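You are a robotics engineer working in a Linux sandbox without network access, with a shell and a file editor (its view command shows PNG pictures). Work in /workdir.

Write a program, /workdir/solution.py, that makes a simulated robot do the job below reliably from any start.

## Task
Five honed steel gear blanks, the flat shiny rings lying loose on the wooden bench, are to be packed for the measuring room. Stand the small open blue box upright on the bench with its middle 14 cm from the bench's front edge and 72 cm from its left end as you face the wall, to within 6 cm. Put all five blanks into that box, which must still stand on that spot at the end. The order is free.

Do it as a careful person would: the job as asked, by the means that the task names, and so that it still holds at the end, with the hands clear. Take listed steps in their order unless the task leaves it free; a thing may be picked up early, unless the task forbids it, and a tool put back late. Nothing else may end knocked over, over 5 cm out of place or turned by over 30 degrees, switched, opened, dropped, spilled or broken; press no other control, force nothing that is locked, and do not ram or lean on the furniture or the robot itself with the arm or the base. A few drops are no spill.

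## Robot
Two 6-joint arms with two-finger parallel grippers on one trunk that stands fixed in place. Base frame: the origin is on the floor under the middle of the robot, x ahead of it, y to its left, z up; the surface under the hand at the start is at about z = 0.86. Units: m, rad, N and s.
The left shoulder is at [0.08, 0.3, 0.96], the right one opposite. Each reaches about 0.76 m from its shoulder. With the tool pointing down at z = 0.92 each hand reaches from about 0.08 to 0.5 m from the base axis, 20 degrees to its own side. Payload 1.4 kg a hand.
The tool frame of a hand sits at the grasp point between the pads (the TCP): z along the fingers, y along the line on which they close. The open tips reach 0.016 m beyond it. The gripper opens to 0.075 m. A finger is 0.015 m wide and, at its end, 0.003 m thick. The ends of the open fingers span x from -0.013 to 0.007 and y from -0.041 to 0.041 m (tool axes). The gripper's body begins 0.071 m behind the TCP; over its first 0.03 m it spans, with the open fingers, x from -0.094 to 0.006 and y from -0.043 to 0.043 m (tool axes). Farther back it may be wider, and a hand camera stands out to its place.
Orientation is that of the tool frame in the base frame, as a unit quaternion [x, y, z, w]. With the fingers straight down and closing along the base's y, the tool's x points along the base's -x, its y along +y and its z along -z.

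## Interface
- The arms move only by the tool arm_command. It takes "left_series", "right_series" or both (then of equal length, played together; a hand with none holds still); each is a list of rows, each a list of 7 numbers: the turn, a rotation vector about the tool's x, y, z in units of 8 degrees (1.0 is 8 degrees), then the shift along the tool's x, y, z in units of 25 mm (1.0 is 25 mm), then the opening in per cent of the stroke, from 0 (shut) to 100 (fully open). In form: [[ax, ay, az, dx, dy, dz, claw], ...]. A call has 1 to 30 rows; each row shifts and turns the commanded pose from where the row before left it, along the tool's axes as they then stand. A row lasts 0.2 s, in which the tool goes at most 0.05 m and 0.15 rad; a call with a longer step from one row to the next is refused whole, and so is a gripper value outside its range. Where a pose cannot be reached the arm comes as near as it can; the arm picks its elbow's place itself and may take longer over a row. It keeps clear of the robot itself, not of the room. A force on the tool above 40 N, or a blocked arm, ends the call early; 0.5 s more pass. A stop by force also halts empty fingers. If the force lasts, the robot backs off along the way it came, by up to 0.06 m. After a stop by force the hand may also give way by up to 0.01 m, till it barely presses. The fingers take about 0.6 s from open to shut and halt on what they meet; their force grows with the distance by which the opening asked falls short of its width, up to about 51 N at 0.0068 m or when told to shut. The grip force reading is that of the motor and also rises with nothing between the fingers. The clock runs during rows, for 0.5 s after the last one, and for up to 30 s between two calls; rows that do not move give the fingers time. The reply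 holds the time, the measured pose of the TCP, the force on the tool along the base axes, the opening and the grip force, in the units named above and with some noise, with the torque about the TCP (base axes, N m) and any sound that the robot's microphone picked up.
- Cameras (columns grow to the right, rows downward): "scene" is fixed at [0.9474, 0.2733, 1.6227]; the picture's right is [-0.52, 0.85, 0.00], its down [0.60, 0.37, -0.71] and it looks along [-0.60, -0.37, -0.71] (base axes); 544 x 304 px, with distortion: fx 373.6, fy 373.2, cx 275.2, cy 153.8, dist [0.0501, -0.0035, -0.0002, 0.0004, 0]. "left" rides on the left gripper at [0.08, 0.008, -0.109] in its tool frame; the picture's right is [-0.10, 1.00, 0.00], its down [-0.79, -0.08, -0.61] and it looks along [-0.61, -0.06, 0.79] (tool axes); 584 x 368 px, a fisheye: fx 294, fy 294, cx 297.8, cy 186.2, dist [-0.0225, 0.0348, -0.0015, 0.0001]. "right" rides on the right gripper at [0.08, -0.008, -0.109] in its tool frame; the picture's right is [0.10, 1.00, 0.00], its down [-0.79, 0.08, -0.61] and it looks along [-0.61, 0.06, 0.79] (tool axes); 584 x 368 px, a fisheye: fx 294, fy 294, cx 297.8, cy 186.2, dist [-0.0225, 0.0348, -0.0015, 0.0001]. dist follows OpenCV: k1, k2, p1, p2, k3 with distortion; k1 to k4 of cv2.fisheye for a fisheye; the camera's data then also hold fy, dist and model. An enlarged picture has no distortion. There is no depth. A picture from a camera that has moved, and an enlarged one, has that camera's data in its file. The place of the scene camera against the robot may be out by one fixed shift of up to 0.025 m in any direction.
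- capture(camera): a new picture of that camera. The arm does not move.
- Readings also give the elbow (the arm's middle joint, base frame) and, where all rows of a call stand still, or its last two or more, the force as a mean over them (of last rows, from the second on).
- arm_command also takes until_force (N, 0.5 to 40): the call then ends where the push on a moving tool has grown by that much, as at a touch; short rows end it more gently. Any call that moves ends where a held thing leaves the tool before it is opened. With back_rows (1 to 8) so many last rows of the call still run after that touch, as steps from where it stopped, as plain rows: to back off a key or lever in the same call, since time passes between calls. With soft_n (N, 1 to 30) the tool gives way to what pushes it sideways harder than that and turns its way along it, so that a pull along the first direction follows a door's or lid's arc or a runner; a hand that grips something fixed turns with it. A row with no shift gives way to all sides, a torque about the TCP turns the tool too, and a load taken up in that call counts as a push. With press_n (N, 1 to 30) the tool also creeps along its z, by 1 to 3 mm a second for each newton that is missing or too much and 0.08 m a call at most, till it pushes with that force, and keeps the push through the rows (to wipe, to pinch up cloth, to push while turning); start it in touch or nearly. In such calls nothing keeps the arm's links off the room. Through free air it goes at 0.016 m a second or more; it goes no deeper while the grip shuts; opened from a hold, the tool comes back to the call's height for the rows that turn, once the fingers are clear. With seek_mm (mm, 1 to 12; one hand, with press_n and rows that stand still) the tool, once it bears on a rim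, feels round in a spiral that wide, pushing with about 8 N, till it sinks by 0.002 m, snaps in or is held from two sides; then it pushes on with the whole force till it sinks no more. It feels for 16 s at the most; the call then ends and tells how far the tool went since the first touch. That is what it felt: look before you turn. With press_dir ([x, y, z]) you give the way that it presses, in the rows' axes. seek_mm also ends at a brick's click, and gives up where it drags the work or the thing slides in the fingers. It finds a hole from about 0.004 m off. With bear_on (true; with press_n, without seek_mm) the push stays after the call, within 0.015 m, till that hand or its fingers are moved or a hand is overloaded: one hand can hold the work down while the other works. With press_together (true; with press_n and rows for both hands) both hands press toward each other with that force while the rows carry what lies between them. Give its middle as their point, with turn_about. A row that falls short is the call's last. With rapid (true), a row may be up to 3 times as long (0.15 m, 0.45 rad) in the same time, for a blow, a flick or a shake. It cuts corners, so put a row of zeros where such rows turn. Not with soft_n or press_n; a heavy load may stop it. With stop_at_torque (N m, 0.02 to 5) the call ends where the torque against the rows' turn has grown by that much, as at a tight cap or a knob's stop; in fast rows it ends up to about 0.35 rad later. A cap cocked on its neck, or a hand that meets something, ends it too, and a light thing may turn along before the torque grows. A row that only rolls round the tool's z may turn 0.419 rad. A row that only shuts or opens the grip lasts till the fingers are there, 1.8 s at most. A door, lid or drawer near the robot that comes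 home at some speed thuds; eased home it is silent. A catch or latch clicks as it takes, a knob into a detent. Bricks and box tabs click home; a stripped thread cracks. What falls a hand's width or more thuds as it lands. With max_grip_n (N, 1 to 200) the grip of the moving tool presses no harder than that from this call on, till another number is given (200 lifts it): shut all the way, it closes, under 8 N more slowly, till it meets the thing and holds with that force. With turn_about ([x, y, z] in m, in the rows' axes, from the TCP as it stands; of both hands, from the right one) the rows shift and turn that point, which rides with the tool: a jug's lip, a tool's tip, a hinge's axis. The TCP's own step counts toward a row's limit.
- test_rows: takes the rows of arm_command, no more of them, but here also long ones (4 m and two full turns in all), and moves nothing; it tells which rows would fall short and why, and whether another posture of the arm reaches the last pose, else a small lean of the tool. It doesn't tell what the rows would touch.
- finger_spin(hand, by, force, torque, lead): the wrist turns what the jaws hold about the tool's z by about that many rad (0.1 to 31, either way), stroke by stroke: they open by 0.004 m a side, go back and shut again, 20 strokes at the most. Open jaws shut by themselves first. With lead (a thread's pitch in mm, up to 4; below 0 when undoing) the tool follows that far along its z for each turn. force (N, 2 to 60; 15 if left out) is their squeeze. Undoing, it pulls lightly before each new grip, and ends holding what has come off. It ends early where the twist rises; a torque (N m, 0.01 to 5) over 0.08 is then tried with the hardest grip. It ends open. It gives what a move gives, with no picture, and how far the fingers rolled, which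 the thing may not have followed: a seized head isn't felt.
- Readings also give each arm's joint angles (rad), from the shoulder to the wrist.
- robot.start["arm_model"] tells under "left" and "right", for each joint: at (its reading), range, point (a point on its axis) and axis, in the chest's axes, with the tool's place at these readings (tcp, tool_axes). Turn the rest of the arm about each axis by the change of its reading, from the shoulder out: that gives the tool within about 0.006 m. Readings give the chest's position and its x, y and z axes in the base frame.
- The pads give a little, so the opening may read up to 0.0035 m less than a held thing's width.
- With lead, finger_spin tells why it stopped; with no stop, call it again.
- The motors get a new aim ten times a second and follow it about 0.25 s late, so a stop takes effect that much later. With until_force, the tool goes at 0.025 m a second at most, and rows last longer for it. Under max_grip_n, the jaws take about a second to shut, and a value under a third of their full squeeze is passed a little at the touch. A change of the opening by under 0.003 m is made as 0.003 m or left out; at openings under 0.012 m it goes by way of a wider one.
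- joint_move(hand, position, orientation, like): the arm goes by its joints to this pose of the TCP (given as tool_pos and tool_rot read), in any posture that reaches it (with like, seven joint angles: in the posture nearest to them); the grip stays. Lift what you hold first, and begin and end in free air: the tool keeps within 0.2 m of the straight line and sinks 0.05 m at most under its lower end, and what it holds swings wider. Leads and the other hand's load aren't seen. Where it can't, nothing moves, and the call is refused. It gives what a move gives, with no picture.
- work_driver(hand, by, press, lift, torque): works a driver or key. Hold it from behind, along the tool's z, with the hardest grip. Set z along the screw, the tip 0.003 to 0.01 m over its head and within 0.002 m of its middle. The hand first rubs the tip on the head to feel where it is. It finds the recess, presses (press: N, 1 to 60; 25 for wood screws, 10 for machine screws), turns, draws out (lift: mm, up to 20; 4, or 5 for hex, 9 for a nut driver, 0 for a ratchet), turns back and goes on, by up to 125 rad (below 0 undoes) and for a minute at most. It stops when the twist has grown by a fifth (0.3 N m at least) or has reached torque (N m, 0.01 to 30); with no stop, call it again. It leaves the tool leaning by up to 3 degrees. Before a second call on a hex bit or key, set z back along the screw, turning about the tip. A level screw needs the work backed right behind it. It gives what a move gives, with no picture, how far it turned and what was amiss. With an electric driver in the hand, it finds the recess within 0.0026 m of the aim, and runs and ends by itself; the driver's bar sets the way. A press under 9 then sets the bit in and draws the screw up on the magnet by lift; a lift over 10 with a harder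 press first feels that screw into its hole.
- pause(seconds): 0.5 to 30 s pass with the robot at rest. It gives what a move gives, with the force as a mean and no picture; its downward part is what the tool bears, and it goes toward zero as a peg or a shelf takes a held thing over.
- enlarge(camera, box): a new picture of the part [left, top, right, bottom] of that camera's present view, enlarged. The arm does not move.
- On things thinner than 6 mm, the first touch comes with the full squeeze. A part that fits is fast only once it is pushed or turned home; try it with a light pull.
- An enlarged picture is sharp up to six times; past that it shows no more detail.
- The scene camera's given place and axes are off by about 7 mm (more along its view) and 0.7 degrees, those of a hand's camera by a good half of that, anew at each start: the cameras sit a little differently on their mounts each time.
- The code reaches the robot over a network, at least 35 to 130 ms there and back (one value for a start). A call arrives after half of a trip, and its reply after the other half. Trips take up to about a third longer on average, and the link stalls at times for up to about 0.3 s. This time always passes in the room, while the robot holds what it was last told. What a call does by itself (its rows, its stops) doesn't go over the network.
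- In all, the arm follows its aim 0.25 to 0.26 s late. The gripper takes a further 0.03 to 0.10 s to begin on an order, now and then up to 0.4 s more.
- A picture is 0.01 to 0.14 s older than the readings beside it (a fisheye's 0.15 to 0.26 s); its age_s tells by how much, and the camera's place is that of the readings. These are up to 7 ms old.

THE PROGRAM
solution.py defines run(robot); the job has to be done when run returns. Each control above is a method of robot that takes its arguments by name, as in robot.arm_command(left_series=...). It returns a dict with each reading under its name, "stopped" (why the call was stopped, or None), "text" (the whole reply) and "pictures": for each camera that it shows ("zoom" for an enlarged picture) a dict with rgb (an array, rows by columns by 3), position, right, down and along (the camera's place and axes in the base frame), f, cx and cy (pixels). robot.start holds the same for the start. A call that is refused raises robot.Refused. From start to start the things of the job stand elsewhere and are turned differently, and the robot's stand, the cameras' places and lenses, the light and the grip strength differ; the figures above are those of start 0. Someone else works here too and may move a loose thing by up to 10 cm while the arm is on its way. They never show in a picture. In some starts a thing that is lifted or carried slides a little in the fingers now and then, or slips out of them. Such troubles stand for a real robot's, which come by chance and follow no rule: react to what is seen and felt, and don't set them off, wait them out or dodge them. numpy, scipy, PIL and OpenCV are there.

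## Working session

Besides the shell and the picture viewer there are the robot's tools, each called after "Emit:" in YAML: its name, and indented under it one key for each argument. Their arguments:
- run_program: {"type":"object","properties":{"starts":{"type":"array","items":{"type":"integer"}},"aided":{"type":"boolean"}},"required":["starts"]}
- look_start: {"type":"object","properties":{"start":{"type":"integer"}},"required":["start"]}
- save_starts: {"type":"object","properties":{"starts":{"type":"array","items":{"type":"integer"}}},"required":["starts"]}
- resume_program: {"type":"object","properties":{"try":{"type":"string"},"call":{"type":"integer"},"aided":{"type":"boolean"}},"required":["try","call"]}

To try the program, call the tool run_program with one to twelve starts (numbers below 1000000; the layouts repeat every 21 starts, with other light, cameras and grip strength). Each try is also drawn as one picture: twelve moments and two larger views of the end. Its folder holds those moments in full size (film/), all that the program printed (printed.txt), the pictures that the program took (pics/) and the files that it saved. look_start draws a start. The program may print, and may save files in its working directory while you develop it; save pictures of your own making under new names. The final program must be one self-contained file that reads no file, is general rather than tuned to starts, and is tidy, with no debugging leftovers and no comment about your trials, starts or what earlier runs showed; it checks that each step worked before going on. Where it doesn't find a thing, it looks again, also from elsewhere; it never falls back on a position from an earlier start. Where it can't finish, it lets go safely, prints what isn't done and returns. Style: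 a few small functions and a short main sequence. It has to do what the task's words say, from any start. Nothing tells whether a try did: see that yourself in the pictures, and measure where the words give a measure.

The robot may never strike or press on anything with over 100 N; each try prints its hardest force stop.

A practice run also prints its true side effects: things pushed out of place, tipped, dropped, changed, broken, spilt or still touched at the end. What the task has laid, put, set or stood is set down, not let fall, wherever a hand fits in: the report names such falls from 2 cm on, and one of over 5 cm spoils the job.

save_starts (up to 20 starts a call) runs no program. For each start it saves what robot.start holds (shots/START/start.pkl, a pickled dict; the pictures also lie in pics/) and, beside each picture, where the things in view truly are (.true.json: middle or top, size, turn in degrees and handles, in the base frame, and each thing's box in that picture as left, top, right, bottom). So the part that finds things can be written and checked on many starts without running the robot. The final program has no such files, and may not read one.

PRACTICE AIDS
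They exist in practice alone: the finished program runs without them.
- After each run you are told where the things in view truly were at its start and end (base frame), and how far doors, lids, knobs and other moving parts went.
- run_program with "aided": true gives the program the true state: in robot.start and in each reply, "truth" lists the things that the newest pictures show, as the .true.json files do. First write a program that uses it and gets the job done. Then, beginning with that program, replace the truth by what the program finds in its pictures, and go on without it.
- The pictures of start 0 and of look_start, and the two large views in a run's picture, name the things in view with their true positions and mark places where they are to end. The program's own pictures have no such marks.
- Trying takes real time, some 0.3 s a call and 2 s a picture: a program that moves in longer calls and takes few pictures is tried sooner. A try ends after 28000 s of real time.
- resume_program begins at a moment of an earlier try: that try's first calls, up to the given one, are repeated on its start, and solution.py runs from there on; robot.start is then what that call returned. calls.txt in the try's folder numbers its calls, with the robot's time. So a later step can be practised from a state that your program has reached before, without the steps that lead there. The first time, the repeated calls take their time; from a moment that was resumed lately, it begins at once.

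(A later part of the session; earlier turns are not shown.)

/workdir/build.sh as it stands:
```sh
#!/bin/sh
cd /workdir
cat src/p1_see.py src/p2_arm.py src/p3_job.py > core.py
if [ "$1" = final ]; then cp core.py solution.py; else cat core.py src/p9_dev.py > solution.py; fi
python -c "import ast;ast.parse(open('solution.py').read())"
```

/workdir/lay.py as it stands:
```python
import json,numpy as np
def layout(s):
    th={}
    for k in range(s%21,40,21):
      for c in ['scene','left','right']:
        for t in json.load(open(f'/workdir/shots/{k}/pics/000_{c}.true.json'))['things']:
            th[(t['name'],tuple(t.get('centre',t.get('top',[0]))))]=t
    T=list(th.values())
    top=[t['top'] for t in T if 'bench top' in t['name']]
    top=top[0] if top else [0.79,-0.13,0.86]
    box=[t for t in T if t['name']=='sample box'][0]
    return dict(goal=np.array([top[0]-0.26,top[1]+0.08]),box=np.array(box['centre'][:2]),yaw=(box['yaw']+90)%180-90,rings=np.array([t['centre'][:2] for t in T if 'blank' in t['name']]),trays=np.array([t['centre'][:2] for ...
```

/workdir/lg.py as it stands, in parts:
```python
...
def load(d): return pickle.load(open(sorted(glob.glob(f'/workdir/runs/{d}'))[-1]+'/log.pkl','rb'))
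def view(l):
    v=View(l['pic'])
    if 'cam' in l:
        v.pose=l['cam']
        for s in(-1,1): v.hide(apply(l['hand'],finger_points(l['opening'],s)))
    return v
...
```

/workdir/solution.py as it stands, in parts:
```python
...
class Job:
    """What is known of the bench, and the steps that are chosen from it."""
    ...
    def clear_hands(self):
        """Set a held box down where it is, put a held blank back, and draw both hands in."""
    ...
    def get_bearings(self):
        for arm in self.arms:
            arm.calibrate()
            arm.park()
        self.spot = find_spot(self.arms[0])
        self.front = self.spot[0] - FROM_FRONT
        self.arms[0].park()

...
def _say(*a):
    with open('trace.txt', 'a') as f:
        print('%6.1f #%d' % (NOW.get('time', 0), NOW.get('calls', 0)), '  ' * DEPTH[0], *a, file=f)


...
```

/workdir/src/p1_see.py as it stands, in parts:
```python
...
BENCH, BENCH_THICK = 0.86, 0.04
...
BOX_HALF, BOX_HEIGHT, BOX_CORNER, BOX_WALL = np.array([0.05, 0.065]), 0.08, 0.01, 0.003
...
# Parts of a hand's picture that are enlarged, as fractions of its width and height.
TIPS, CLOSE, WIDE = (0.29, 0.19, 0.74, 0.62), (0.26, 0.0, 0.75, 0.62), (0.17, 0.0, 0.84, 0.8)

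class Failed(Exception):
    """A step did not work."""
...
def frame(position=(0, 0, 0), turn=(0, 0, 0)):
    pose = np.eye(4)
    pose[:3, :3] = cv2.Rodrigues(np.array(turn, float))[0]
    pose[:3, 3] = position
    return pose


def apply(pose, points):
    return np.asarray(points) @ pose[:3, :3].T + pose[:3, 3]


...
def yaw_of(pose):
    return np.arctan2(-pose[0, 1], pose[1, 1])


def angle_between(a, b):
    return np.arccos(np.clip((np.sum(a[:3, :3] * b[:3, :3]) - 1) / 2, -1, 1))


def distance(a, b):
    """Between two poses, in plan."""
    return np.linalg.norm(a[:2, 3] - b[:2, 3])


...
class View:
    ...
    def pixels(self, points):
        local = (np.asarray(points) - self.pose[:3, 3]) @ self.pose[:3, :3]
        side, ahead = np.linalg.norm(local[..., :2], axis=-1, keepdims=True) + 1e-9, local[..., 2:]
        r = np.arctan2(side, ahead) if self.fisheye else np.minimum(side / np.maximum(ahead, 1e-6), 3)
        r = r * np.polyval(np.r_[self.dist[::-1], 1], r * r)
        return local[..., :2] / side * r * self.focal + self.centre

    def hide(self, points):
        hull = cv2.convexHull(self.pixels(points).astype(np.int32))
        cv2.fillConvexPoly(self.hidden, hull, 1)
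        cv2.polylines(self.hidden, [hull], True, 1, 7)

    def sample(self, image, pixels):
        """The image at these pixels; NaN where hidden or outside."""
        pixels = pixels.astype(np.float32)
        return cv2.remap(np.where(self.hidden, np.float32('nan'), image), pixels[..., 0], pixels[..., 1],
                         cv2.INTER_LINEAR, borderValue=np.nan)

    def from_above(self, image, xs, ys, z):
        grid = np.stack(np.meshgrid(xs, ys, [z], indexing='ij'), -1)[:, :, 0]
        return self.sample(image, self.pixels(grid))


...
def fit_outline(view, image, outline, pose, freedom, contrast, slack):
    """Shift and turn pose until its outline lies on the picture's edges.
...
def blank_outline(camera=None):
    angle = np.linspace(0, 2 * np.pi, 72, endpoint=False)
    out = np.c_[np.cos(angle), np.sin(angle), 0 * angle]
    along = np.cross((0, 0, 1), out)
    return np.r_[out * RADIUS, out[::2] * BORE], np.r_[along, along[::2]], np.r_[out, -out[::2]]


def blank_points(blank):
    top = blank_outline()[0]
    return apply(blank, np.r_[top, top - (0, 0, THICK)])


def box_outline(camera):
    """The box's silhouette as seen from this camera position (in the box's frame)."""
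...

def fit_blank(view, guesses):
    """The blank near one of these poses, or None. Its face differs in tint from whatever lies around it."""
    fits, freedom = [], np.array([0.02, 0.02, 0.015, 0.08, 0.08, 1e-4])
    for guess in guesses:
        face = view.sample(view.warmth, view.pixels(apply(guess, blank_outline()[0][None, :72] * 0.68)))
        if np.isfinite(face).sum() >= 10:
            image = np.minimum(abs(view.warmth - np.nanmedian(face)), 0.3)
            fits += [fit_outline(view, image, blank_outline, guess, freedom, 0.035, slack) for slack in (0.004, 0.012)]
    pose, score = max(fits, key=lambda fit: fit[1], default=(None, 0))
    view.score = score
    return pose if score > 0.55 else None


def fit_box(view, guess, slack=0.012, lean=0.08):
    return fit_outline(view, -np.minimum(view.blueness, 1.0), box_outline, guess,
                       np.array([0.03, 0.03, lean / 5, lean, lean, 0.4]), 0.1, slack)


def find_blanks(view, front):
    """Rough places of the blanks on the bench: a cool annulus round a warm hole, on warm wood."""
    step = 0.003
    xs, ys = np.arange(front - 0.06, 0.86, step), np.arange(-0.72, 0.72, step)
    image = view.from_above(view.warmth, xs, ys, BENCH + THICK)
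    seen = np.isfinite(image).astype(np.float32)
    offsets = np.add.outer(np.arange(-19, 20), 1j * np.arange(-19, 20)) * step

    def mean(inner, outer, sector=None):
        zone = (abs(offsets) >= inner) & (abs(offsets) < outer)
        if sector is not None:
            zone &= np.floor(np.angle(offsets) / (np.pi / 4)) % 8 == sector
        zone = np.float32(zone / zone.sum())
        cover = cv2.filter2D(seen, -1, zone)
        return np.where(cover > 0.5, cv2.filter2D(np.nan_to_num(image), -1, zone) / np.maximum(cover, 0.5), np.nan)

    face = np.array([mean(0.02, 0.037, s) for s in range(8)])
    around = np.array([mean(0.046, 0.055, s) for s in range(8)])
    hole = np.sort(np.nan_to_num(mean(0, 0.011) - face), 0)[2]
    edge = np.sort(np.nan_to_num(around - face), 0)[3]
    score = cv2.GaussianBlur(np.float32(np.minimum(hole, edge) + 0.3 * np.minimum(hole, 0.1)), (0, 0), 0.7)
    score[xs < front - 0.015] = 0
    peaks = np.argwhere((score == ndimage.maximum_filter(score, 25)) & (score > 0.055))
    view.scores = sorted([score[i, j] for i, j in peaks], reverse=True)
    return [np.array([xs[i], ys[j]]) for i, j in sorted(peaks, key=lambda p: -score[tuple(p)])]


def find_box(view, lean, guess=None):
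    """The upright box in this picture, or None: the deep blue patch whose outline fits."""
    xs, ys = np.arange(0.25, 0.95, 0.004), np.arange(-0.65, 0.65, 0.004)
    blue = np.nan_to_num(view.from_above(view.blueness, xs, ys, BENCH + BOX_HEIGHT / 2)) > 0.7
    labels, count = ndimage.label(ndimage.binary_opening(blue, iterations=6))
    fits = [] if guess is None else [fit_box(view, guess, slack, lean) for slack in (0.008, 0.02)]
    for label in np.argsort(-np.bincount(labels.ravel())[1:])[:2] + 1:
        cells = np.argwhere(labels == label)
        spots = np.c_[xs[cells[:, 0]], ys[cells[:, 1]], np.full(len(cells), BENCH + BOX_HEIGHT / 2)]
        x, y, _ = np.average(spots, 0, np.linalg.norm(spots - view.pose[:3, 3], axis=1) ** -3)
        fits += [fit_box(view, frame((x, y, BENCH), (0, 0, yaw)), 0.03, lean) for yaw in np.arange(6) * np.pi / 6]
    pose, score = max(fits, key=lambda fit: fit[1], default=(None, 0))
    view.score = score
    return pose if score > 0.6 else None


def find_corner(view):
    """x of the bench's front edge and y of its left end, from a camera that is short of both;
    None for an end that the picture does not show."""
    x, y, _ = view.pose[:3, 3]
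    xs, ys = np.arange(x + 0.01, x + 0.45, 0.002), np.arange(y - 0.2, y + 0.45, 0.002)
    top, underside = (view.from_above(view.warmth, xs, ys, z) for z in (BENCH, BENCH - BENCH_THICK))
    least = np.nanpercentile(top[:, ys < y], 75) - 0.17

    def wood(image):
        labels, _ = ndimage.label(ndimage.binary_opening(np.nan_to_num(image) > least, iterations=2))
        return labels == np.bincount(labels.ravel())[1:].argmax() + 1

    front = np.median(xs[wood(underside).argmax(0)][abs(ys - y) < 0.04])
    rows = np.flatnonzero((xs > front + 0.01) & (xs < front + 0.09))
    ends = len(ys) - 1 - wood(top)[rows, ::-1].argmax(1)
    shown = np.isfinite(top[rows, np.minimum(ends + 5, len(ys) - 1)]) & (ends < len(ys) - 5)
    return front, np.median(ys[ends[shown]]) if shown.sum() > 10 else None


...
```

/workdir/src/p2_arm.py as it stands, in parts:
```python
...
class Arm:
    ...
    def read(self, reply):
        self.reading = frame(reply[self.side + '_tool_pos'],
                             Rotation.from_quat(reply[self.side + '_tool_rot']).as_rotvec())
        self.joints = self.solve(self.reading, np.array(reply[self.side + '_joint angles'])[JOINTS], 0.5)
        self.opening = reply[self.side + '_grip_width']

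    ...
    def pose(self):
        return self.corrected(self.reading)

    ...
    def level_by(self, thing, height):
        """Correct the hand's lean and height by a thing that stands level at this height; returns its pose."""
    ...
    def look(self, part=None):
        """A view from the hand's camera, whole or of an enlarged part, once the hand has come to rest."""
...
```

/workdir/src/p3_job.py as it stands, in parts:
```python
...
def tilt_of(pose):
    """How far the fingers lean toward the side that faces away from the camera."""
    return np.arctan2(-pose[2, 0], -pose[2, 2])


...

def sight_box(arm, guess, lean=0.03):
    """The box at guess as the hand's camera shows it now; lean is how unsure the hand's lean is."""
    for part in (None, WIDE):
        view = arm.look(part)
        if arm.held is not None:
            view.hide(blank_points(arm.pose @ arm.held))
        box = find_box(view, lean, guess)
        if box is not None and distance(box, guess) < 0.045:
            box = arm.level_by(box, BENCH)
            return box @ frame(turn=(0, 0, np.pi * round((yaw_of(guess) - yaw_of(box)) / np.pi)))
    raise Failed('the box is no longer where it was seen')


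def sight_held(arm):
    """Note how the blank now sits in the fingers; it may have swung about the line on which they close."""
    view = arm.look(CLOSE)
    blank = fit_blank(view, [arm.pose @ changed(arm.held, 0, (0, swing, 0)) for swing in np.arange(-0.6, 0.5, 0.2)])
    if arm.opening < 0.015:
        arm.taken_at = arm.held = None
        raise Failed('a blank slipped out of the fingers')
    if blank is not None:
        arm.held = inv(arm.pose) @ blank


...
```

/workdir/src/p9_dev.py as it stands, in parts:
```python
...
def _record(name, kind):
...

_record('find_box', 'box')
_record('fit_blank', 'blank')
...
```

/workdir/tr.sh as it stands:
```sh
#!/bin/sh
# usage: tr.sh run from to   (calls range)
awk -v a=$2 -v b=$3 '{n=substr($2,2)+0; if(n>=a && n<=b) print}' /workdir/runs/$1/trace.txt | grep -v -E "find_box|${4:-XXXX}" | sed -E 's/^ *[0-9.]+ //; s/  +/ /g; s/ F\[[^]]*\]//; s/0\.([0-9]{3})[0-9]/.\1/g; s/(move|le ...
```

```bash
cd /workdir && cat > spots.py <<'EOF'
import re,glob,sys,numpy as np
from lay import layout
for r in sorted(glob.glob('runs/'+sys.argv[1]+'*')):
    g=np.array(layout(int(r.split('start')[1])%21)['goal']);t=open(r+'/trace.txt').read()
    c=re.findall(r'find_corner \((\S+), (\S+)\)',t)
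    print(r[5:],g.round(2),[ (round((float(a)+.14-g[0])*1000),None if b=='None' else round((float(b)-.72-g[1])*1000)) for a,b in c], re.findall(r'CAL left (.*)',t)[0], re.findall(r'level_by.*lean (\[.*)',t[t.find('BEGIN pick_blank (left'):])[1])
EOF
python spots.py 011; python spots.py 012
```

```text
011_start13 [ 0.53 -0.05] [(9, 14), (4, 10)] [0.0024 0.0022 0.0032] [0.2 2.8] rise -0.0056
011_start2 [0.48 0.  ] [(11, 23), (7, 19)] [-0.0057  0.0003 -0.0013] [0.5 3. ] rise -0.0032
011_start7 [0.53 0.  ] [(7, 48), (0, 20)] [ 0.0041  0.0008 -0.0024] [-1.8  4.1] rise -0.0040
011_start8 [ 0.48 -0.1 ] [(-8, -1), (-5, -11)] [-0.0008 -0.0008  0.0003] [-2.1 -0.4] rise 0.0060
012_start0 [ 0.43 -0.15] [(3, 2), (-6, -5)] [-0.0008 -0.0019 -0.0033] [-1.2  0.7] rise 0.0033
012_start10 [ 0.48 -0.05] [(12, 16), (5, 11)] [-0.0055 -0.0016  0.0065] [-0.3  3.6] rise -0.0022
012_start11 [0.48 0.1 ] [(5, 21), (6, 7)] [ 0.0003 -0.0011  0.0002] [0.1 2. ] rise 0.0024
012_start15 [0.53 0.05] [(6, 19), (0, 11)] [-0.0014 -0.0003  0.0016] [-1.1  2.8] rise -0.0016
012_start19 [0.48 0.  ] [(13, 43), (3, 19)] [0.0044 0.0015 0.0043] [-0.9  4.8] rise -0.0055
012_start20 [0.48 0.  ] [(-17, -13), (-6, -21)] [ 0.0047 -0.0021 -0.0041] [-2.3 -2.2] rise 0.0080
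012_start3 [ 0.48 -0.05] [(11, 32), (5, 22)] [-0.0073  0.0005  0.0017] [1.5 4.5] rise -0.0070
012_start9 [0.48 0.  ] [(-5, 2), (-3, -6)] [ 0.003  -0.0018 -0.0034] [-1.1 -0.6] rise 0.0036
```

```bash
cd /workdir && grep -E "look L" runs/012_start11/trace.txt | awk '{printf "%s:%s ", $2, $4}' | cut -c1-260; python lg.py 012_start11 11-15,22,23,24 4 480
```

```text
#7:L0 #10:L1 #14:L2 #17:L3 #21:L4 #25:L5 #31:L7 #34:L8 #37:L9 #39:L10 #42:L11 #46:L12 #48:L13 #51:L14 #54:L15 #64:L17 #67:L18 #70:L19 #72:L20 #75:L21 #79:L22 #84:L23 #102:L25 #105:L26 #108:L27 #110:L28 #113:L29 #116:L30 #125:L31 #131:L32 #135:L33 #137:L34 #151
```

View /workdir/viz/a.png

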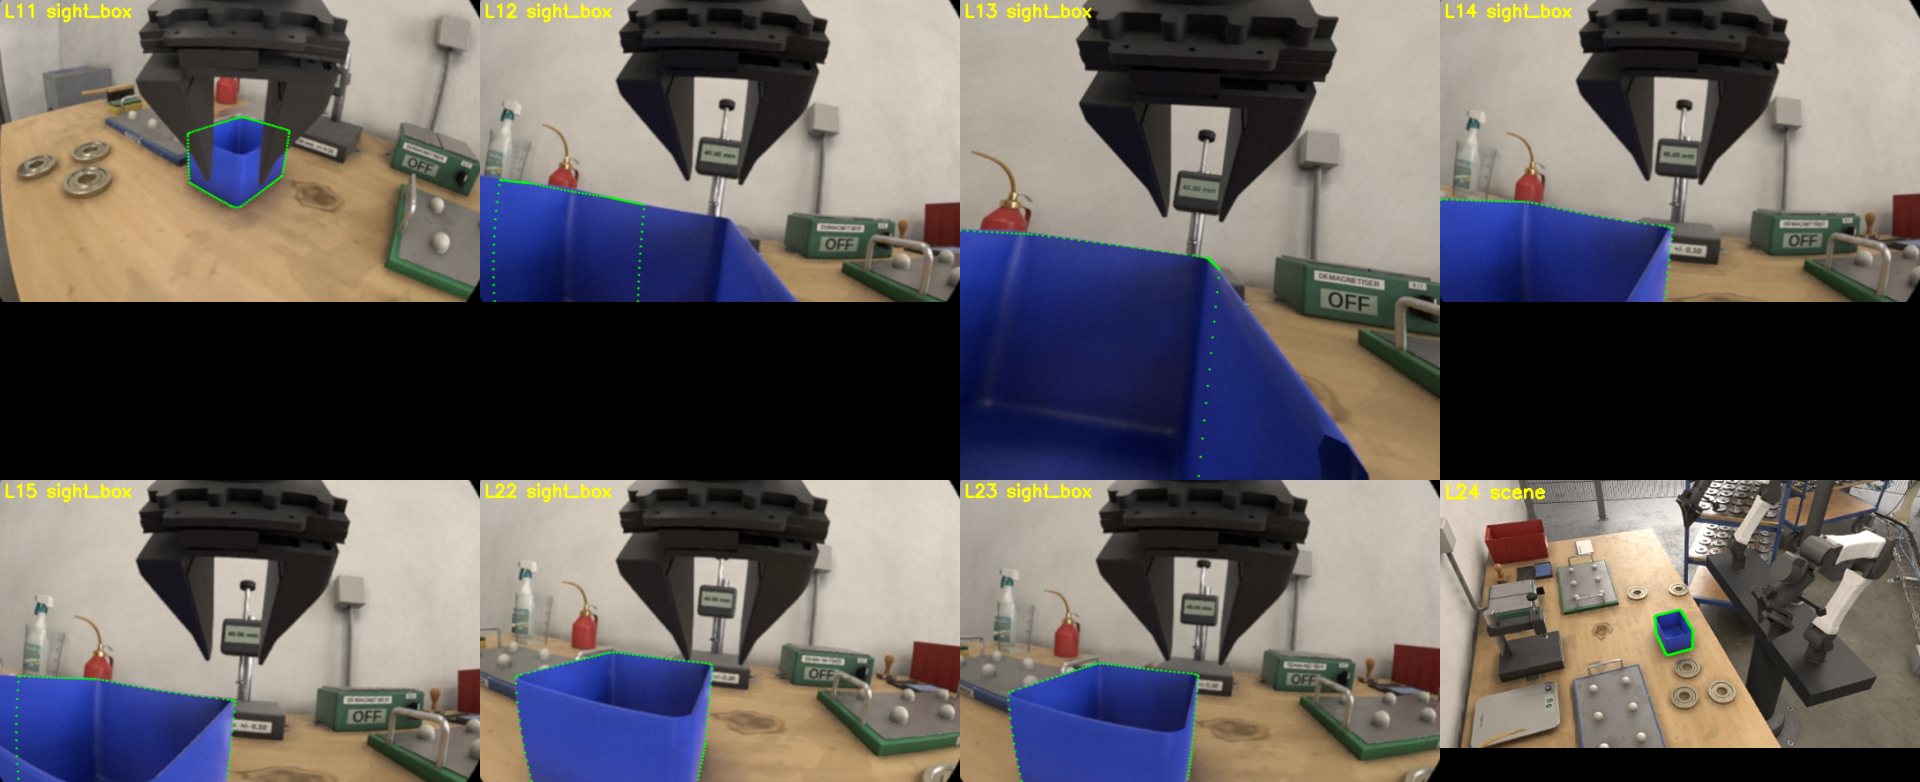

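```bash
cd /workdir && cat > t_boxscore.py <<'EOF'
from lg import *
from multiprocessing import Pool
def one(d):
    L=load(d[5:]);out=[]
    for i,l in enumerate(L):
        F=[p for k,p in l.get('fits',[]) if k=='box']
        if l['side']=='scene' or l['tag'] not in('sight_box','inspect_box'): continue
        if not F: out.append((d[9:],i,l['tag'],-1,0,0,0));continue
        v=view(l)
        if l['held'] is not None: v.hide(blank_points(l['hand']@l['held']))
        p,s=fit_box(v,F[0],0.004,0.01)
        pts,tan,outw=box_outline(apply(inv(p),v.pose[:3,3]))
        here=v.pixels(apply(p,pts));o=v.pixels(apply(p,pts+1e-3*outw))-here
        n=(v.pixels(apply(p,pts+1e-3*tan))-here)[:,::-1]*(1,-1);n*=np.sign((n*o).sum(1))[:,None];n/=np.linalg.norm(n,axis=1,keepdims=True)
        b=v.sample(v.blueness,(here+6*n)[None])[0]
        t=[t for t in l['truth'] if t['name']=='sample box']
        e=np.linalg.norm(np.array(t[0]['centre'][:2])-F[0][:2,3]) if t else -1
        out.append((d[9:],i,l['tag'],round(s,2),round(np.sum(b>0.7)/np.isfinite(b).sum(),2),round(e,3),round(np.degrees(tilt_of(l['hand'])))))
    return out
R=sum(Pool(4).map(one,sorted(sum((glob.glob(f'runs/{a}_*') for a in sys.argv[1:]),[]))),[])
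print(len(R),np.percentile([r[3] for r in R],[5,25,50]))
for r in R:
    if r[3]<0.8 or r[4]>0.04 or r[5]>0.03: print(*r)
EOF
python t_boxscore.py 011 012
```

```text
248 [0.95 0.97 0.99]
start8 12 sight_box 0.85 0.0 0.031 64
start8 15 sight_box 0.77 0.17 0.066 64
start11 12 sight_box 0.59 0.3 0.145 65
start11 13 sight_box 0.85 0.13 0.08 65
start11 14 sight_box 1.0 0.0 0.065 64
start11 15 sight_box 0.84 0.17 0.064 64
```

```bash
cd /workdir && ./tr.sh 011_start8 39 76 "relax" | grep -v survey; python lg.py 011_start8 11-18 4 480
```

```text
#39 look L10 None
#39 plan_box (right, (-.792, 1.1170, -1), 3.1416)
#39 BEGIN carry_box (right, [.689 -.170 .860 y134.6 n0.0,0.0], (-.792, 1.1170, -1), [ .474 -.110], 3.1416, False)
#40 move <.569 -.195 1.0100 y11.6 t33.0 r0.0> miss [-0.7 -0.1 -1.7] 0.2 w.030
#42 look L11 None
#42 level_by [.688 -.166 .859 y134.8 n0.9,0.5] lean [-4.2 -2.8] rise .007
#43 move <.638 -.202 .985 y-45.1 t64.0 r0.0> miss [-0.1 0.4 0.1] 0.5 w.030
#44 move <.638 -.202 .982 y-45.1 t64.0 r0.0> miss [-0.1 0.5 -0.4] 0.5 w.030
#46 look L12 None
#46 level_by [.713 -.163 .863 y162.3 n0.6,0.3] lean [-4. -3.4] rise .003
#47 move <.686 -.220 .982 y-17.7 t64.0 r0.0> miss [-1. -0.9 -0.9] 0.6 w.030
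#49 look L13 None
#49 level_by [.692 -.155 .856 y126.6 n-0.4,-0.0] lean [-4. -3.1] rise .007
#50 move <.635 -.185 .982 y-53.4 t64.0 r0.0> miss [1.1 0.6 0.3] 7.6 w.030
#52 look L14 None
#52 level_by [.694 -.151 .865 y70.9 n-0.8,-0.1] lean [-3.9 -2.3] rise .002
#53 move <.653 -.189 .982 y-19.1 t64.0 r0.0> miss [-0. -0.7 0.5] 0.3 w.030
#55 look L15 None
#57 look L16 zoom
#57 level_by [.698 -.161 .855 y135.6 n-0.6,-0.7] lean [-4.5 -1.6] rise .008
#61 move <.645 -.201 .982 y-44.4 t64.0 r0.0> miss [-0.2 -0.1 -0.7] 0.2 w.030
#63 look L17 None
#63 level_by [.701 -.166 .861 y139.0 n-1.0,0.8] lean [-3.6 -0.7] rise .007
#65 move <.650 -.205 .937 y-41.0 t64.0 r0.0> miss [-1.7 -0.8 -0.4] 0.5 w.030
#66 grip w.002 f57.0
#68 move <.649 -.206 .965 y-41.4 t63.7 r0.0> miss [-0.6 1. -1.9] 0.5 w.002
#69 move <.587 -.206 .965 y-41.4 t63.7 r0.0> miss [ 1.2 -0.1 2.7] 0.4 w.002
#70 move <.464 -.174 .965 y-0.3 t63.7 r0.0> miss [-1.4 -1.2 1.2] 0.9 w.002
#71 move <.464 -.174 .953 y-0.3 t63.7 r0.0> miss [-1. 0.7 -1.6] 0.2 w.002
#72 move <.464 -.174 .937 y-0.3 t63.7 r0.0> miss [1.4 0.3 3.3] 0.6 w.002
#73 move <.464 -.174 .926 y-0.3 t63.7 r0.0> miss [ 7.4 2.8 14.3] 3.1 w.002
#73 lower .005
#75 grip w.011 f0.0
#76 move <.472 -.172 .985 y-0.3 t66.6 r1.2> miss [-0.1 -0.4 -1.2] 0.2 w.011
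#76 set_down None
#76 carry_box None
```

View /workdir/viz/a.png

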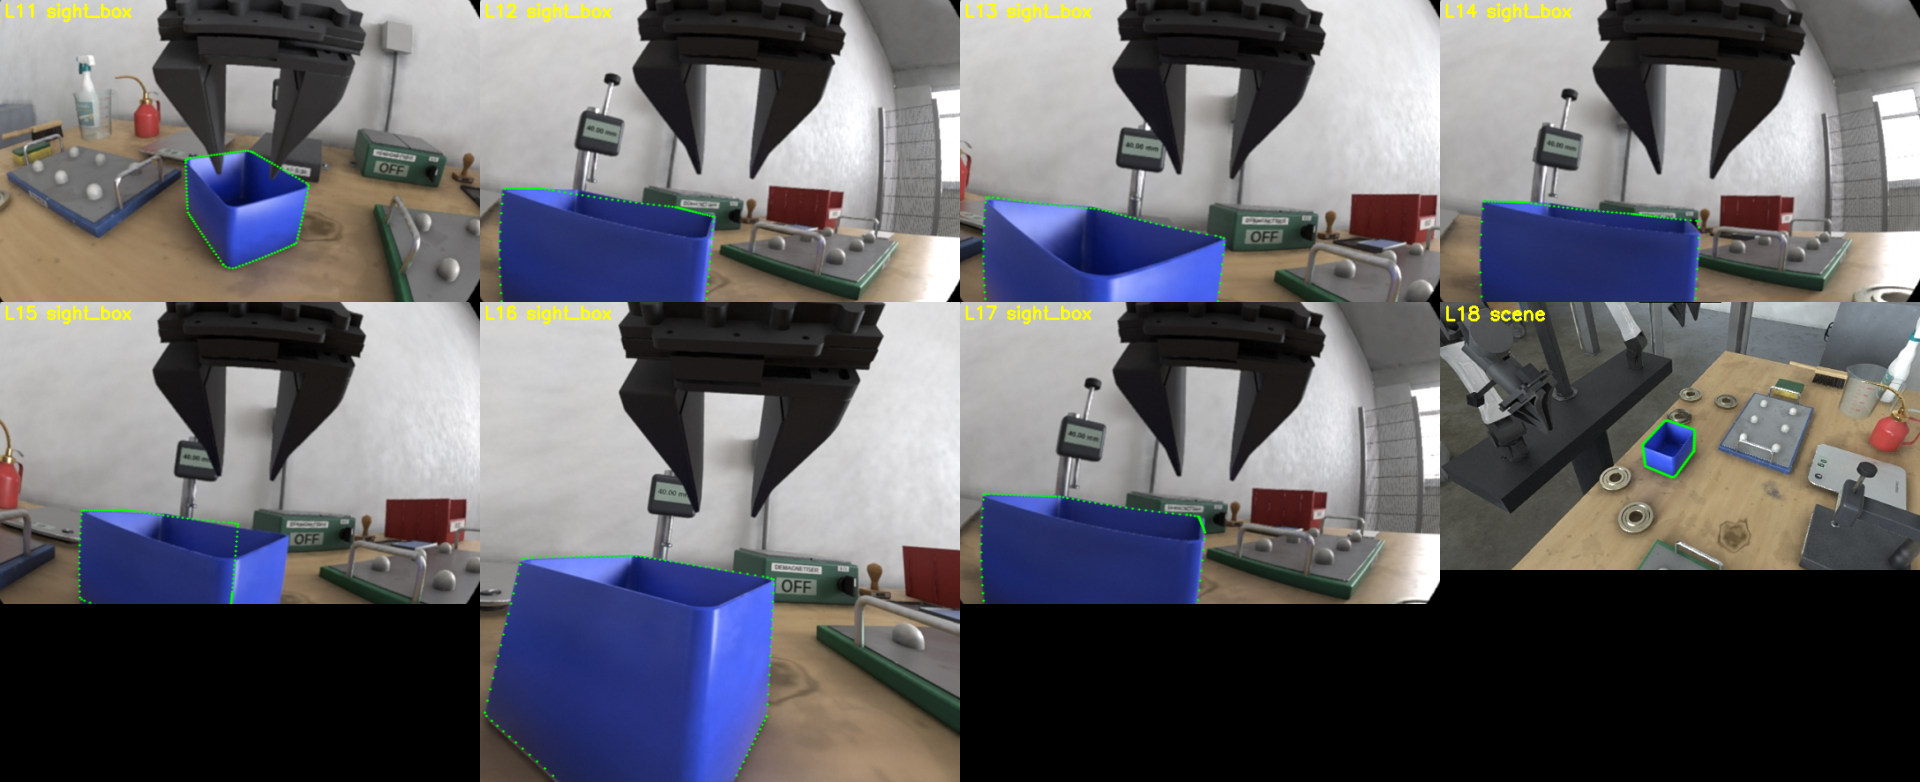

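```bash
cd /workdir && python - <<'EOF'
def sub(path, old, new):
    s=open(path).read(); assert s.count(old)==1,(path,old,s.count(old)); open(path,'w').write(s.replace(old,new))
p1,p2,p3='src/p1_see.py','src/p2_arm.py','src/p3_job.py'
s=open(p1).read()
a=s.index('def fit_blank'); b=s.index('def find_blanks')
s=s[:a]+'''def best_of(fits, least):
    pose, score = max(fits, key=lambda fit: fit[1], default=(None, 0))
    return pose if score > least else None


def fit_blank(view, guesses):
    """The blank near one of these poses, or None. Its face differs in tint from whatever lies around it."""
    fits, freedom = [], np.array([0.02, 0.02, 0.015, 0.08, 0.08, 1e-4])
    for guess in guesses:
        face = view.sample(view.warmth, view.pixels(apply(guess, blank_outline()[0][None, :72] * 0.68)))
        if np.isfinite(face).sum() >= 10:
            image = np.minimum(abs(view.warmth - np.nanmedian(face)), 0.3)
            fits += [fit_outline(view, image, blank_outline, guess, freedom, 0.035, slack) for slack in (0.004, 0.012)]
    return best_of(fits, 0.55)


def fit_box(view, guesses, slacks, lean, turn):
    """The box near one of these poses, or None; they are unsure by about this lean and this turn."""
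    image, freedom = -np.minimum(view.blueness, 1.0), np.array([0.03, 0.03, lean / 5, lean, lean, turn])
    return best_of([fit_outline(view, image, box_outline, guess, freedom, 0.1, slack)
                    for guess in guesses for slack in slacks], 0.7)


'''+s[b:]
a=s.index('def find_box'); b=s.index('def find_corner')
s=s[:a]+'''def find_box(view, lean):
    """The upright box in this picture, or None: the deep blue patch whose outline fits."""
    xs, ys = np.arange(0.25, 0.95, 0.004), np.arange(-0.65, 0.65, 0.004)
    blue = np.nan_to_num(view.from_above(view.blueness, xs, ys, BENCH + BOX_HEIGHT / 2)) > 0.7
    labels, guesses = ndimage.label(ndimage.binary_opening(blue, iterations=6))[0], []
    for label in np.argsort(-np.bincount(labels.ravel())[1:])[:2] + 1:
        cells = np.argwhere(labels == label)
        spots = np.c_[xs[cells[:, 0]], ys[cells[:, 1]], np.full(len(cells), BENCH + BOX_HEIGHT / 2)]
        x, y, _ = np.average(spots, 0, np.linalg.norm(spots - view.pose[:3, 3], axis=1) ** -3)
        guesses += [frame((x, y, BENCH), (0, 0, yaw)) for yaw in np.arange(6) * np.pi / 6]
    return fit_box(view, guesses, [0.03], lean, 0.4)


'''+s[b:]
s=s.replace("    view.scores = sorted([score[i, j] for i, j in peaks], reverse=True)\n","")
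s=s.replace("TIPS, CLOSE, WIDE = (0.29, 0.19, 0.74, 0.62), (0.26, 0.0, 0.75, 0.62), (0.17, 0.0, 0.84, 0.8)","TIPS, CLOSE = (0.29, 0.19, 0.74, 0.62), (0.26, 0.0, 0.75, 0.62)")
open(p1,'w').write(s)
s=open(p3).read()
a=s.index('def sight_box'); b=s.index('def sight_held')
s=s[:a]+'''def sight_box(arm, guess, lean=0.03):
    """The box at guess as the hand's camera shows it now; lean is how unsure the hand's lean is."""
    view = arm.look()
    if arm.held is not None:
        view.hide(blank_points(arm.pose @ arm.held))
    box = fit_box(view, [guess], (0.008, 0.02, 0.04), lean, 2 * lean)
    if box is None or distance(box, guess) > 0.045 or angle_between(box, guess) > 0.3:
        raise Failed('the box is no longer where it was seen')
    return arm.level_by(box, BENCH)


'''+s[b:]
open(p3,'w').write(s)
sub('src/p9_dev.py',"_record('find_box', 'box')","_record('fit_box', 'box')")
EOF
./build.sh; cat > t_track.py <<'EOF'
from lg import *
from multiprocessing import Pool
def one(d):
    L=load(d[5:]);out=[];good=None
    for i,l in enumerate(L):
        F=[p for k,p in l.get('fits',[]) if k=='box']
        if l['side']=='scene' or l['tag'] not in('sight_box','inspect_box') or l['part']: continue
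        v=view(l)
        if l['held'] is not None: v.hide(blank_points(l['hand']@l['held']))
        tilt=np.degrees(tilt_of(l['hand']))
        if l['tag']=='inspect_box': good=find_box(v,0.08); continue
        hover=l['held'] is None and l['hand'][2,3]<0.995
        lean=0.015 if hover else 0.08 if l['held'] is None else 0.06 if l['hand'][2,3]>0.98 else 0.03
        p=fit_box(v,[good],(0.008,0.02,0.04),lean,2*lean)
        t=[t for t in l['truth'] if t['name']=='sample box'][0]
        ok=p is not None and distance(p,good)<0.045 and angle_between(p,good)<0.3
        if hover or not ok or distance(p,F[0])>0.003:
            print(d[9:],i,'t%.0f'%tilt,'hover' if hover else lean,ok,None if p is None else (((p[:2,3]-t['centre'][:2])*1000).round().tolist(),round((np.degrees(yaw_of(p))-t['yaw']+90)%180-90),'moved %.0f %.0f'%(distance(p,good)*1000,np.degrees(angle_between(p,good))), 'vs old %.0f'%(distance(p,F[0])*1000)))
        if ok: good=frame((*p[:2,3],BENCH),(0,0,yaw_of(p)))
Pool(1).map(one,sorted(sum((glob.glob(f'runs/{a}_*') for a in sys.argv[1:]),[])))
EOF
python -u t_track.py 011 012
```

```text
start13 12 t46 hover True ([7.0, 8.0], 1, 'moved 4 2', 'vs old 0')
start2 12 t46 hover True ([2.0, 3.0], 1, 'moved 4 0', 'vs old 0')
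start7 12 t64 hover True ([14.0, -2.0], -2, 'moved 10 1', 'vs old 1')
start8 12 t64 hover True ([17.0, -8.0], -3, 'moved 13 2', 'vs old 13')
start8 13 t64 hover True ([14.0, -3.0], -4, 'moved 6 1', 'vs old 7')
start8 14 t68 hover True ([16.0, -8.0], -3, 'moved 5 3', 'vs old 13')
start8 15 t64 hover True ([13.0, -5.0], -4, 'moved 4 1', 'vs old 54')
start8 17 t64 hover True ([13.0, -9.0], -3, 'moved 4 1', 'vs old 5')
start0 12 t40 hover True ([1.0, -3.0], 2, 'moved 8 1', 'vs old 0')
start10 12 t47 hover True ([6.0, 5.0], -4, 'moved 9 1', 'vs old 0')
start11 11 t33 0.08 True ([16.0, 9.0], -5, 'moved 14 7', 'vs old 3')
start11 12 t65 hover False None
start11 14 t64 hover False ([11.0, 14.0], -6, 'moved 88 1', 'vs old 50')
start11 15 t64 hover False None
start11 22 t52 hover True ([2.0, 14.0], -4, 'moved 13 1', 'vs old 0')
start11 23 t52 hover True ([-0.0, 12.0], -4, 'moved 3 0', 'vs old 0')
start15 12 t58 hover True ([2.0, -2.0], -2, 'moved 12 0', 'vs old 0')
start15 13 t58 hover True ([2.0, 0.0], -2, 'moved 2 0', 'vs old 1')
start19 12 t58 hover True ([1.0, -1.0], 0, 'moved 7 0', 'vs old 0')
start19 13 t58 hover True ([2.0, -1.0], 0, 'moved 1 0', 'vs old 0')
start20 12 t58 hover True ([1.0, 7.0], 1, 'moved 4 2', 'vs old 1')
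start3 12 t52 hover True ([1.0, -3.0], -4, 'moved 8 1', 'vs old 0')
start9 13 t58 hover True ([-1.0, 5.0], -1, 'moved 6 1', 'vs old 0')
```

```bash
cd /workdir && cat > src/p8_test.py <<'EOF'


# ---- temporary test hooks
_step, _seen = Job.step, set()


def _test_step(job):
    def once(name, cond):
        if cond and name not in _seen:
            _seen.add(name)
            _say('HOOK', name)
            return True
    if once('aside', job.spot is None):
        job.clear_hands(); job.get_bearings()
        job.spot = job.spot + (0.0, 0.085)
    if once('slide3', job.packed == 3):
        job.spot = job.spot + (0.0, -0.085)
    if once('feel', job.packed == 5):
        job.packed = 4
    if once('slide5', job.packed == 5):
        job.spot = job.spot + (-0.04, -0.06)
    return _step(job)


Job.step = _test_step
EOF
./build.sh && cat src/p8_test.py >> solution.py
```

```text
(no output)
```

Emit:
run_program:
  starts: [1,4,5,6]
  aided: true

```text
start 1: the program ran to its end; ended at 670 s after 468 calls; force stops 0; side effects: none; picture: runs/013_start1/film.png
truly, at the start (base frame, m): sample box middle [0.674, -0.128, 0.9], turned 23.0 degrees; honed gear blank middle [0.438, 0.257, 0.866], turned -142.0 degrees; honed gear blank middle [0.569, 0.216, 0.866], turned -132.0 degrees; honed gear blank middle [0.469, -0.241, 0.866], turned 89.0 degrees; honed gear blank middle [0.571, -0.29, 0.866], turned 90.0 degrees; honed gear blank middle [0.501, 0.1, 0.866], turned 90.0 degrees; green peg tray middle [0.751, -0.465, 0.893], turned -90.0 degrees; top bench drawer middle [0.596, -0.62, 0.71], slid to 0.0 (shut 0.0, open 0.42)
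truly, at the end (base frame, m): sample box middle [0.475, -0.101, 0.9], turned 2.0 degrees; checking bench top top [0.79, -0.13, 0.86], turned 90.0 degrees; honed gear blank middle [0.476, -0.116, 0.882], turned -119.0 degrees; honed gear blank middle [0.475, -0.09, 0.906], turned 85.0 degrees; honed gear blank middle [0.477, -0.093, 0.917], turned 75.0 degrees; honed gear blank middle [0.474, -0.111, 0.894], turned 106.0 degrees
truly, parts that move: top bench drawer slides from 0 (shut) to 420 (open) mm: 0 at the start, 0 to 0 on the way, 0 at the end; gauge plunger slides from 0 (shut) to 28 (open) mm: -0 at the start, -0 to -0 on the way, -0 at the end; parts scale tare button slides from 0 (shut) to 2 (open) mm: -0 at the start, -0 to -0 on the way, -0 at the end; demagnetiser switch turns from 0 (shut) to 90 (open) degrees: 0 at the start, 0 to 0 on the way, 0 at the end
a blank is no longer where it was seen
stopped in row 7 (right hand): the held thing left the tool; the commanded pose is now the measured one
Done: the box stands on its spot with all five blanks in it.
time 669.6 calls 468 pictures 107

start 4: the program ran to its end; ended at 606 s after 421 calls; force stops 0; side effects: none; picture: runs/013_start4/film.png
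truly, at the start (base frame, m): sample box middle [0.68, -0.083, 0.9], turned 90.0 degrees; checking bench top top [0.74, -0.08, 0.86], turned 90.0 degrees; honed gear blank middle [0.383, 0.189, 0.866], turned 99.0 degrees; honed gear blank middle [0.53, 0.298, 0.866], turned 117.0 degrees; honed gear blank middle [0.381, -0.226, 0.866], turned -107.0 degrees; honed gear blank middle [0.528, -0.163, 0.866], turned 52.0 degrees; honed gear blank middle [0.49, 0.117, 0.866], turned 90.0 degrees; blue peg tray middle [0.74, 0.222, 0.893], turned -90.0 degrees; sponge middle [0.74, 0.467, 0.876]; top bench drawer middle [0.546, -0.57, 0.71], slid to 0.0 (shut 0.0, open 0.42)
truly, at the end (base frame, m): sample box middle [0.42, -0.044, 0.9], turned -177.0 degrees; checking bench top top [0.74, -0.08, 0.86], turned 90.0 degrees; honed gear blank middle [0.42, -0.057, 0.882], turned 109.0 degrees; honed gear blank middle [0.423, -0.038, 0.918], turned -116.0 degrees; honed gear blank middle [0.42, -0.037, 0.906], turned 41.0 degrees; honed gear blank middle [0.421, -0.03, 0.894], turned 113.0 degrees
truly, parts that move: top bench drawer slides from 0 (shut) to 420 (open) mm: 0 at the start, 0 to 0 on the way, 0 at the end; gauge plunger slides from 0 (shut) to 28 (open) mm: -0 at the start, -0 to -0 on the way, -0 at the end; parts scale tare button slides from 0 (shut) to 2 (open) mm: -0 at the start, -0 to -0 on the way, -0 at the end; demagnetiser switch turns from 0 (shut) to 90 (open) degrees: 0 at the start, 0 to 0 on the way, 0 at the end
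Done: the box stands on its spot with all five blanks in it.
time 606.0 calls 421 pictures 94

start 5: the program ran to its end; ended at 633 s after 430 calls; force stops 0; side effects: none; picture: runs/013_start5/film.png
truly, at the start (base frame, m): sample box middle [0.646, -0.053, 0.9], turned 11.0 degrees; checking bench top top [0.74, -0.08, 0.86], turned 90.0 degrees; honed gear blank middle [0.407, 0.359, 0.866], turned -14.0 degrees; honed gear blank middle [0.563, 0.338, 0.866], turned -126.0 degrees; honed gear blank middle [0.403, -0.226, 0.866], turned -64.0 degrees; honed gear blank middle [0.553, -0.225, 0.866], turned -62.0 degrees; honed gear blank middle [0.484, 0.144, 0.866], turned -38.0 degrees; top bench drawer middle [0.546, -0.57, 0.71], slid to 0.0 (shut 0.0, open 0.42); blue peg tray middle [0.74, 0.295, 0.893], turned -90.0 degrees; green peg tray middle [0.74, -0.375, 0.893], turned -90.0 degrees
truly, at the end (base frame, m): sample box middle [0.431, -0.043, 0.9], turned 4.0 degrees; checking bench top top [0.74, -0.08, 0.86], turned 90.0 degrees; honed gear blank middle [0.432, -0.056, 0.882], turned -14.0 degrees; honed gear blank middle [0.433, -0.035, 0.918], turned -70.0 degrees; honed gear blank middle [0.432, -0.033, 0.906], turned -68.0 degrees; honed gear blank middle [0.433, -0.029, 0.894], turned -16.0 degrees
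truly, parts that move: top bench drawer slides from 0 (shut) to 420 (open) mm: 0 at the start, 0 to 0 on the way, 0 at the end; gauge plunger slides from 0 (shut) to 28 (open) mm: -0 at the start, -0 to -0 on the way, -0 at the end; demagnetiser switch turns from 0 (shut) to 90 (open) degrees: 0 at the start, 0 to 0 on the way, 0 at the end; parts scale tare button slides from 0 (shut) to 2 (open) mm: -0 at the start, -0 to -0 on the way, -0 at the end
Done: the box stands on its spot with all five blanks in it.
time 633.3 calls 430 pictures 94

start 6: the program ran to its end; ended at 700 s after 480 calls; force stops 0; side effects: none; picture: runs/013_start6/film.png
truly, at the start (base frame, m): sample box middle [0.628, -0.061, 0.9], turned 37.0 degrees; checking bench top top [0.69, -0.13, 0.86], turned 90.0 degrees; honed gear blank middle [0.359, 0.278, 0.866], turned -98.0 degrees; honed gear blank middle [0.468, 0.22, 0.866], turned 85.0 degrees; honed gear blank middle [0.334, -0.23, 0.866], turned -94.0 degrees; honed gear blank middle [0.523, -0.225, 0.866], turned -142.0 degrees; honed gear blank middle [0.409, 0.097, 0.866], turned 105.0 degrees; green peg tray middle [0.635, -0.465, 0.893], turned -90.0 degrees; blue peg tray middle [0.635, 0.205, 0.893], turned -90.0 degrees; sponge middle [0.635, 0.45, 0.876]; top bench drawer middle [0.496, -0.62, 0.71], slid to 0.0 (shut 0.0, open 0.42)
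truly, at the end (base frame, m): sample box middle [0.384, -0.116, 0.9], turned 2.0 degrees; checking bench top top [0.69, -0.13, 0.86], turned 90.0 degrees; honed gear blank middle [0.384, -0.131, 0.87], turned -93.0 degrees; honed gear blank middle [0.384, -0.128, 0.882], turned 93.0 degrees; honed gear blank middle [0.386, -0.125, 0.906], turned -98.0 degrees; honed gear blank middle [0.385, -0.123, 0.917], turned -145.0 degrees; honed gear blank middle [0.384, -0.128, 0.894], turned 134.0 degrees; sponge middle [0.635, 0.45, 0.876]; blue peg tray middle [0.635, 0.205, 0.893], turned -90.0 degrees; green peg tray middle [0.635, -0.465, 0.893], turned -90.0 degrees
truly, parts that move: top bench drawer slides from 0 (shut) to 420 (open) mm: 0 at the start, 0 to 0 on the way, 0 at the end; gauge plunger slides from 0 (shut) to 28 (open) mm: -0 at the start, -0 to -0 on the way, -0 at the end; parts scale tare button slides from 0 (shut) to 2 (open) mm: -0 at the start, -0 to -0 on the way, -0 at the end; demagnetiser switch turns from 0 (shut) to 90 (open) degrees: 0 at the start, 0 to 0 on the way, 0 at the end
Done: the box stands on its spot with all five blanks in it.
time 699.6 calls 480 pictures 106
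```

```bash
cd /workdir && for s in 1 6; do echo == $s; grep -E "HOOK|FAILED (pick|carry|stack|insp|feel)|^ *[0-9.]+ #[0-9]+ +(plan_box|inspect_box|feel_stack|set_down|lower|find_spot)" runs/013_start$s/trace.txt | sed -E 's/^ *[0-9.]+ //; s/ n0.0,0.0//g; s/0\.([0-9]{3})[0-9]/.\1/g; s/  +/ /g' | cut -c1-90 | tr '\n' ';'; echo; done; for s in 4 5; do grep -B1 -E " feel_stack [0-9]" -B12 runs/013_start$s/trace.txt | grep -E "lower|feel"; done
```

```text
== 1
#0 HOOK aside;#25 find_spot [ .528 -.051];#34 inspect_box (right, [.680 -.133 .860 y22.8]);#48 FAILED pick_blank a blank is no longer where it was seen;#57 inspect_box (right, [.679 -.132 .860 y22.4]);#62 plan_box (right, (.390, .907, 1), .000);#80 lower .001;#83 set_down None;#91 inspect_box (left, [.526 .036 .860 y1.0]);#133 lower -.000;#175 lower .000;#214 lower .001;#217 HOOK slide3;#222 plan_box (left, (.017, .558, 1), -.000);#237 lower .001;#240 set_down None;#248 inspect_box (left, [.533 -.049 .860 y0.4]);#286 lower .000;#312 FAILED stack_blank stopped in row 7 (right hand): the held thing left the tool; the c;#323 inspect_box (right, [.535 -.049 .860 y-0.2]);#360 lower .000;#363 HOOK feel;#371 inspect_box (right, [.535 -.048 .860 y-0.4]);#408 inspect_box (right, [.535 -.048 .860 y-0.3]);#413 lower .002;#416 feel_stack 5;#416 HOOK slide5;#424 inspect_box (right, [.535 -.049 .860 y-0.2]);#429 plan_box (right, (-.002, .558, -1), .000);#444 lower -.001;#447 set_down None;#463 inspect_box (left, [.479 -.104 .860 y2.1]);
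== 6
#0 HOOK aside;#25 find_spot [ .435 -.055];#34 inspect_box (right, [.630 -.056 .860 y36.1]);#69 lower .005;#72 set_down None;#77 plan_box (right, (.629, .802, 1), .000);#92 lower .000;#95 set_down None;#103 inspect_box (left, [.447 .025 .860 y1.6]);#149 lower .000;#200 lower -.000;#250 lower .000;#253 HOOK slide3;#266 plan_box (right, (.027, .558, -1), -.000);#283 lower -.001;#286 set_down None;#294 inspect_box (right, [.430 -.053 .860 y0.7]);#338 lower -.001;#377 lower -.002;#380 HOOK feel;#388 inspect_box (right, [.431 -.052 .860 y0.7]);#424 inspect_box (right, [.431 -.053 .860 y0.5]);#430 lower .001;#434 feel_stack 5;#434 HOOK slide5;#442 inspect_box (right, [.431 -.053 .860 y0.7]);#447 plan_box (right, (.012, .558, -1), .000);#464 lower -.000;#467 set_down None;#475 inspect_box (right, [.389 -.111 .860 y1.5]);
 529.0 #368  BEGIN feel_stack (left, [0.4783 0.0121 0.8600 y-0.6 n0.0,0.0])
 537.1 #373    lower 0.0051
 542.2 #376  feel_stack 5
 555.6 #377  BEGIN feel_stack (left, [0.4924 0.0255 0.8600 y0.7 n0.0,0.0])
 564.0 #382    lower 0.0035
 568.4 #385  feel_stack 5
```

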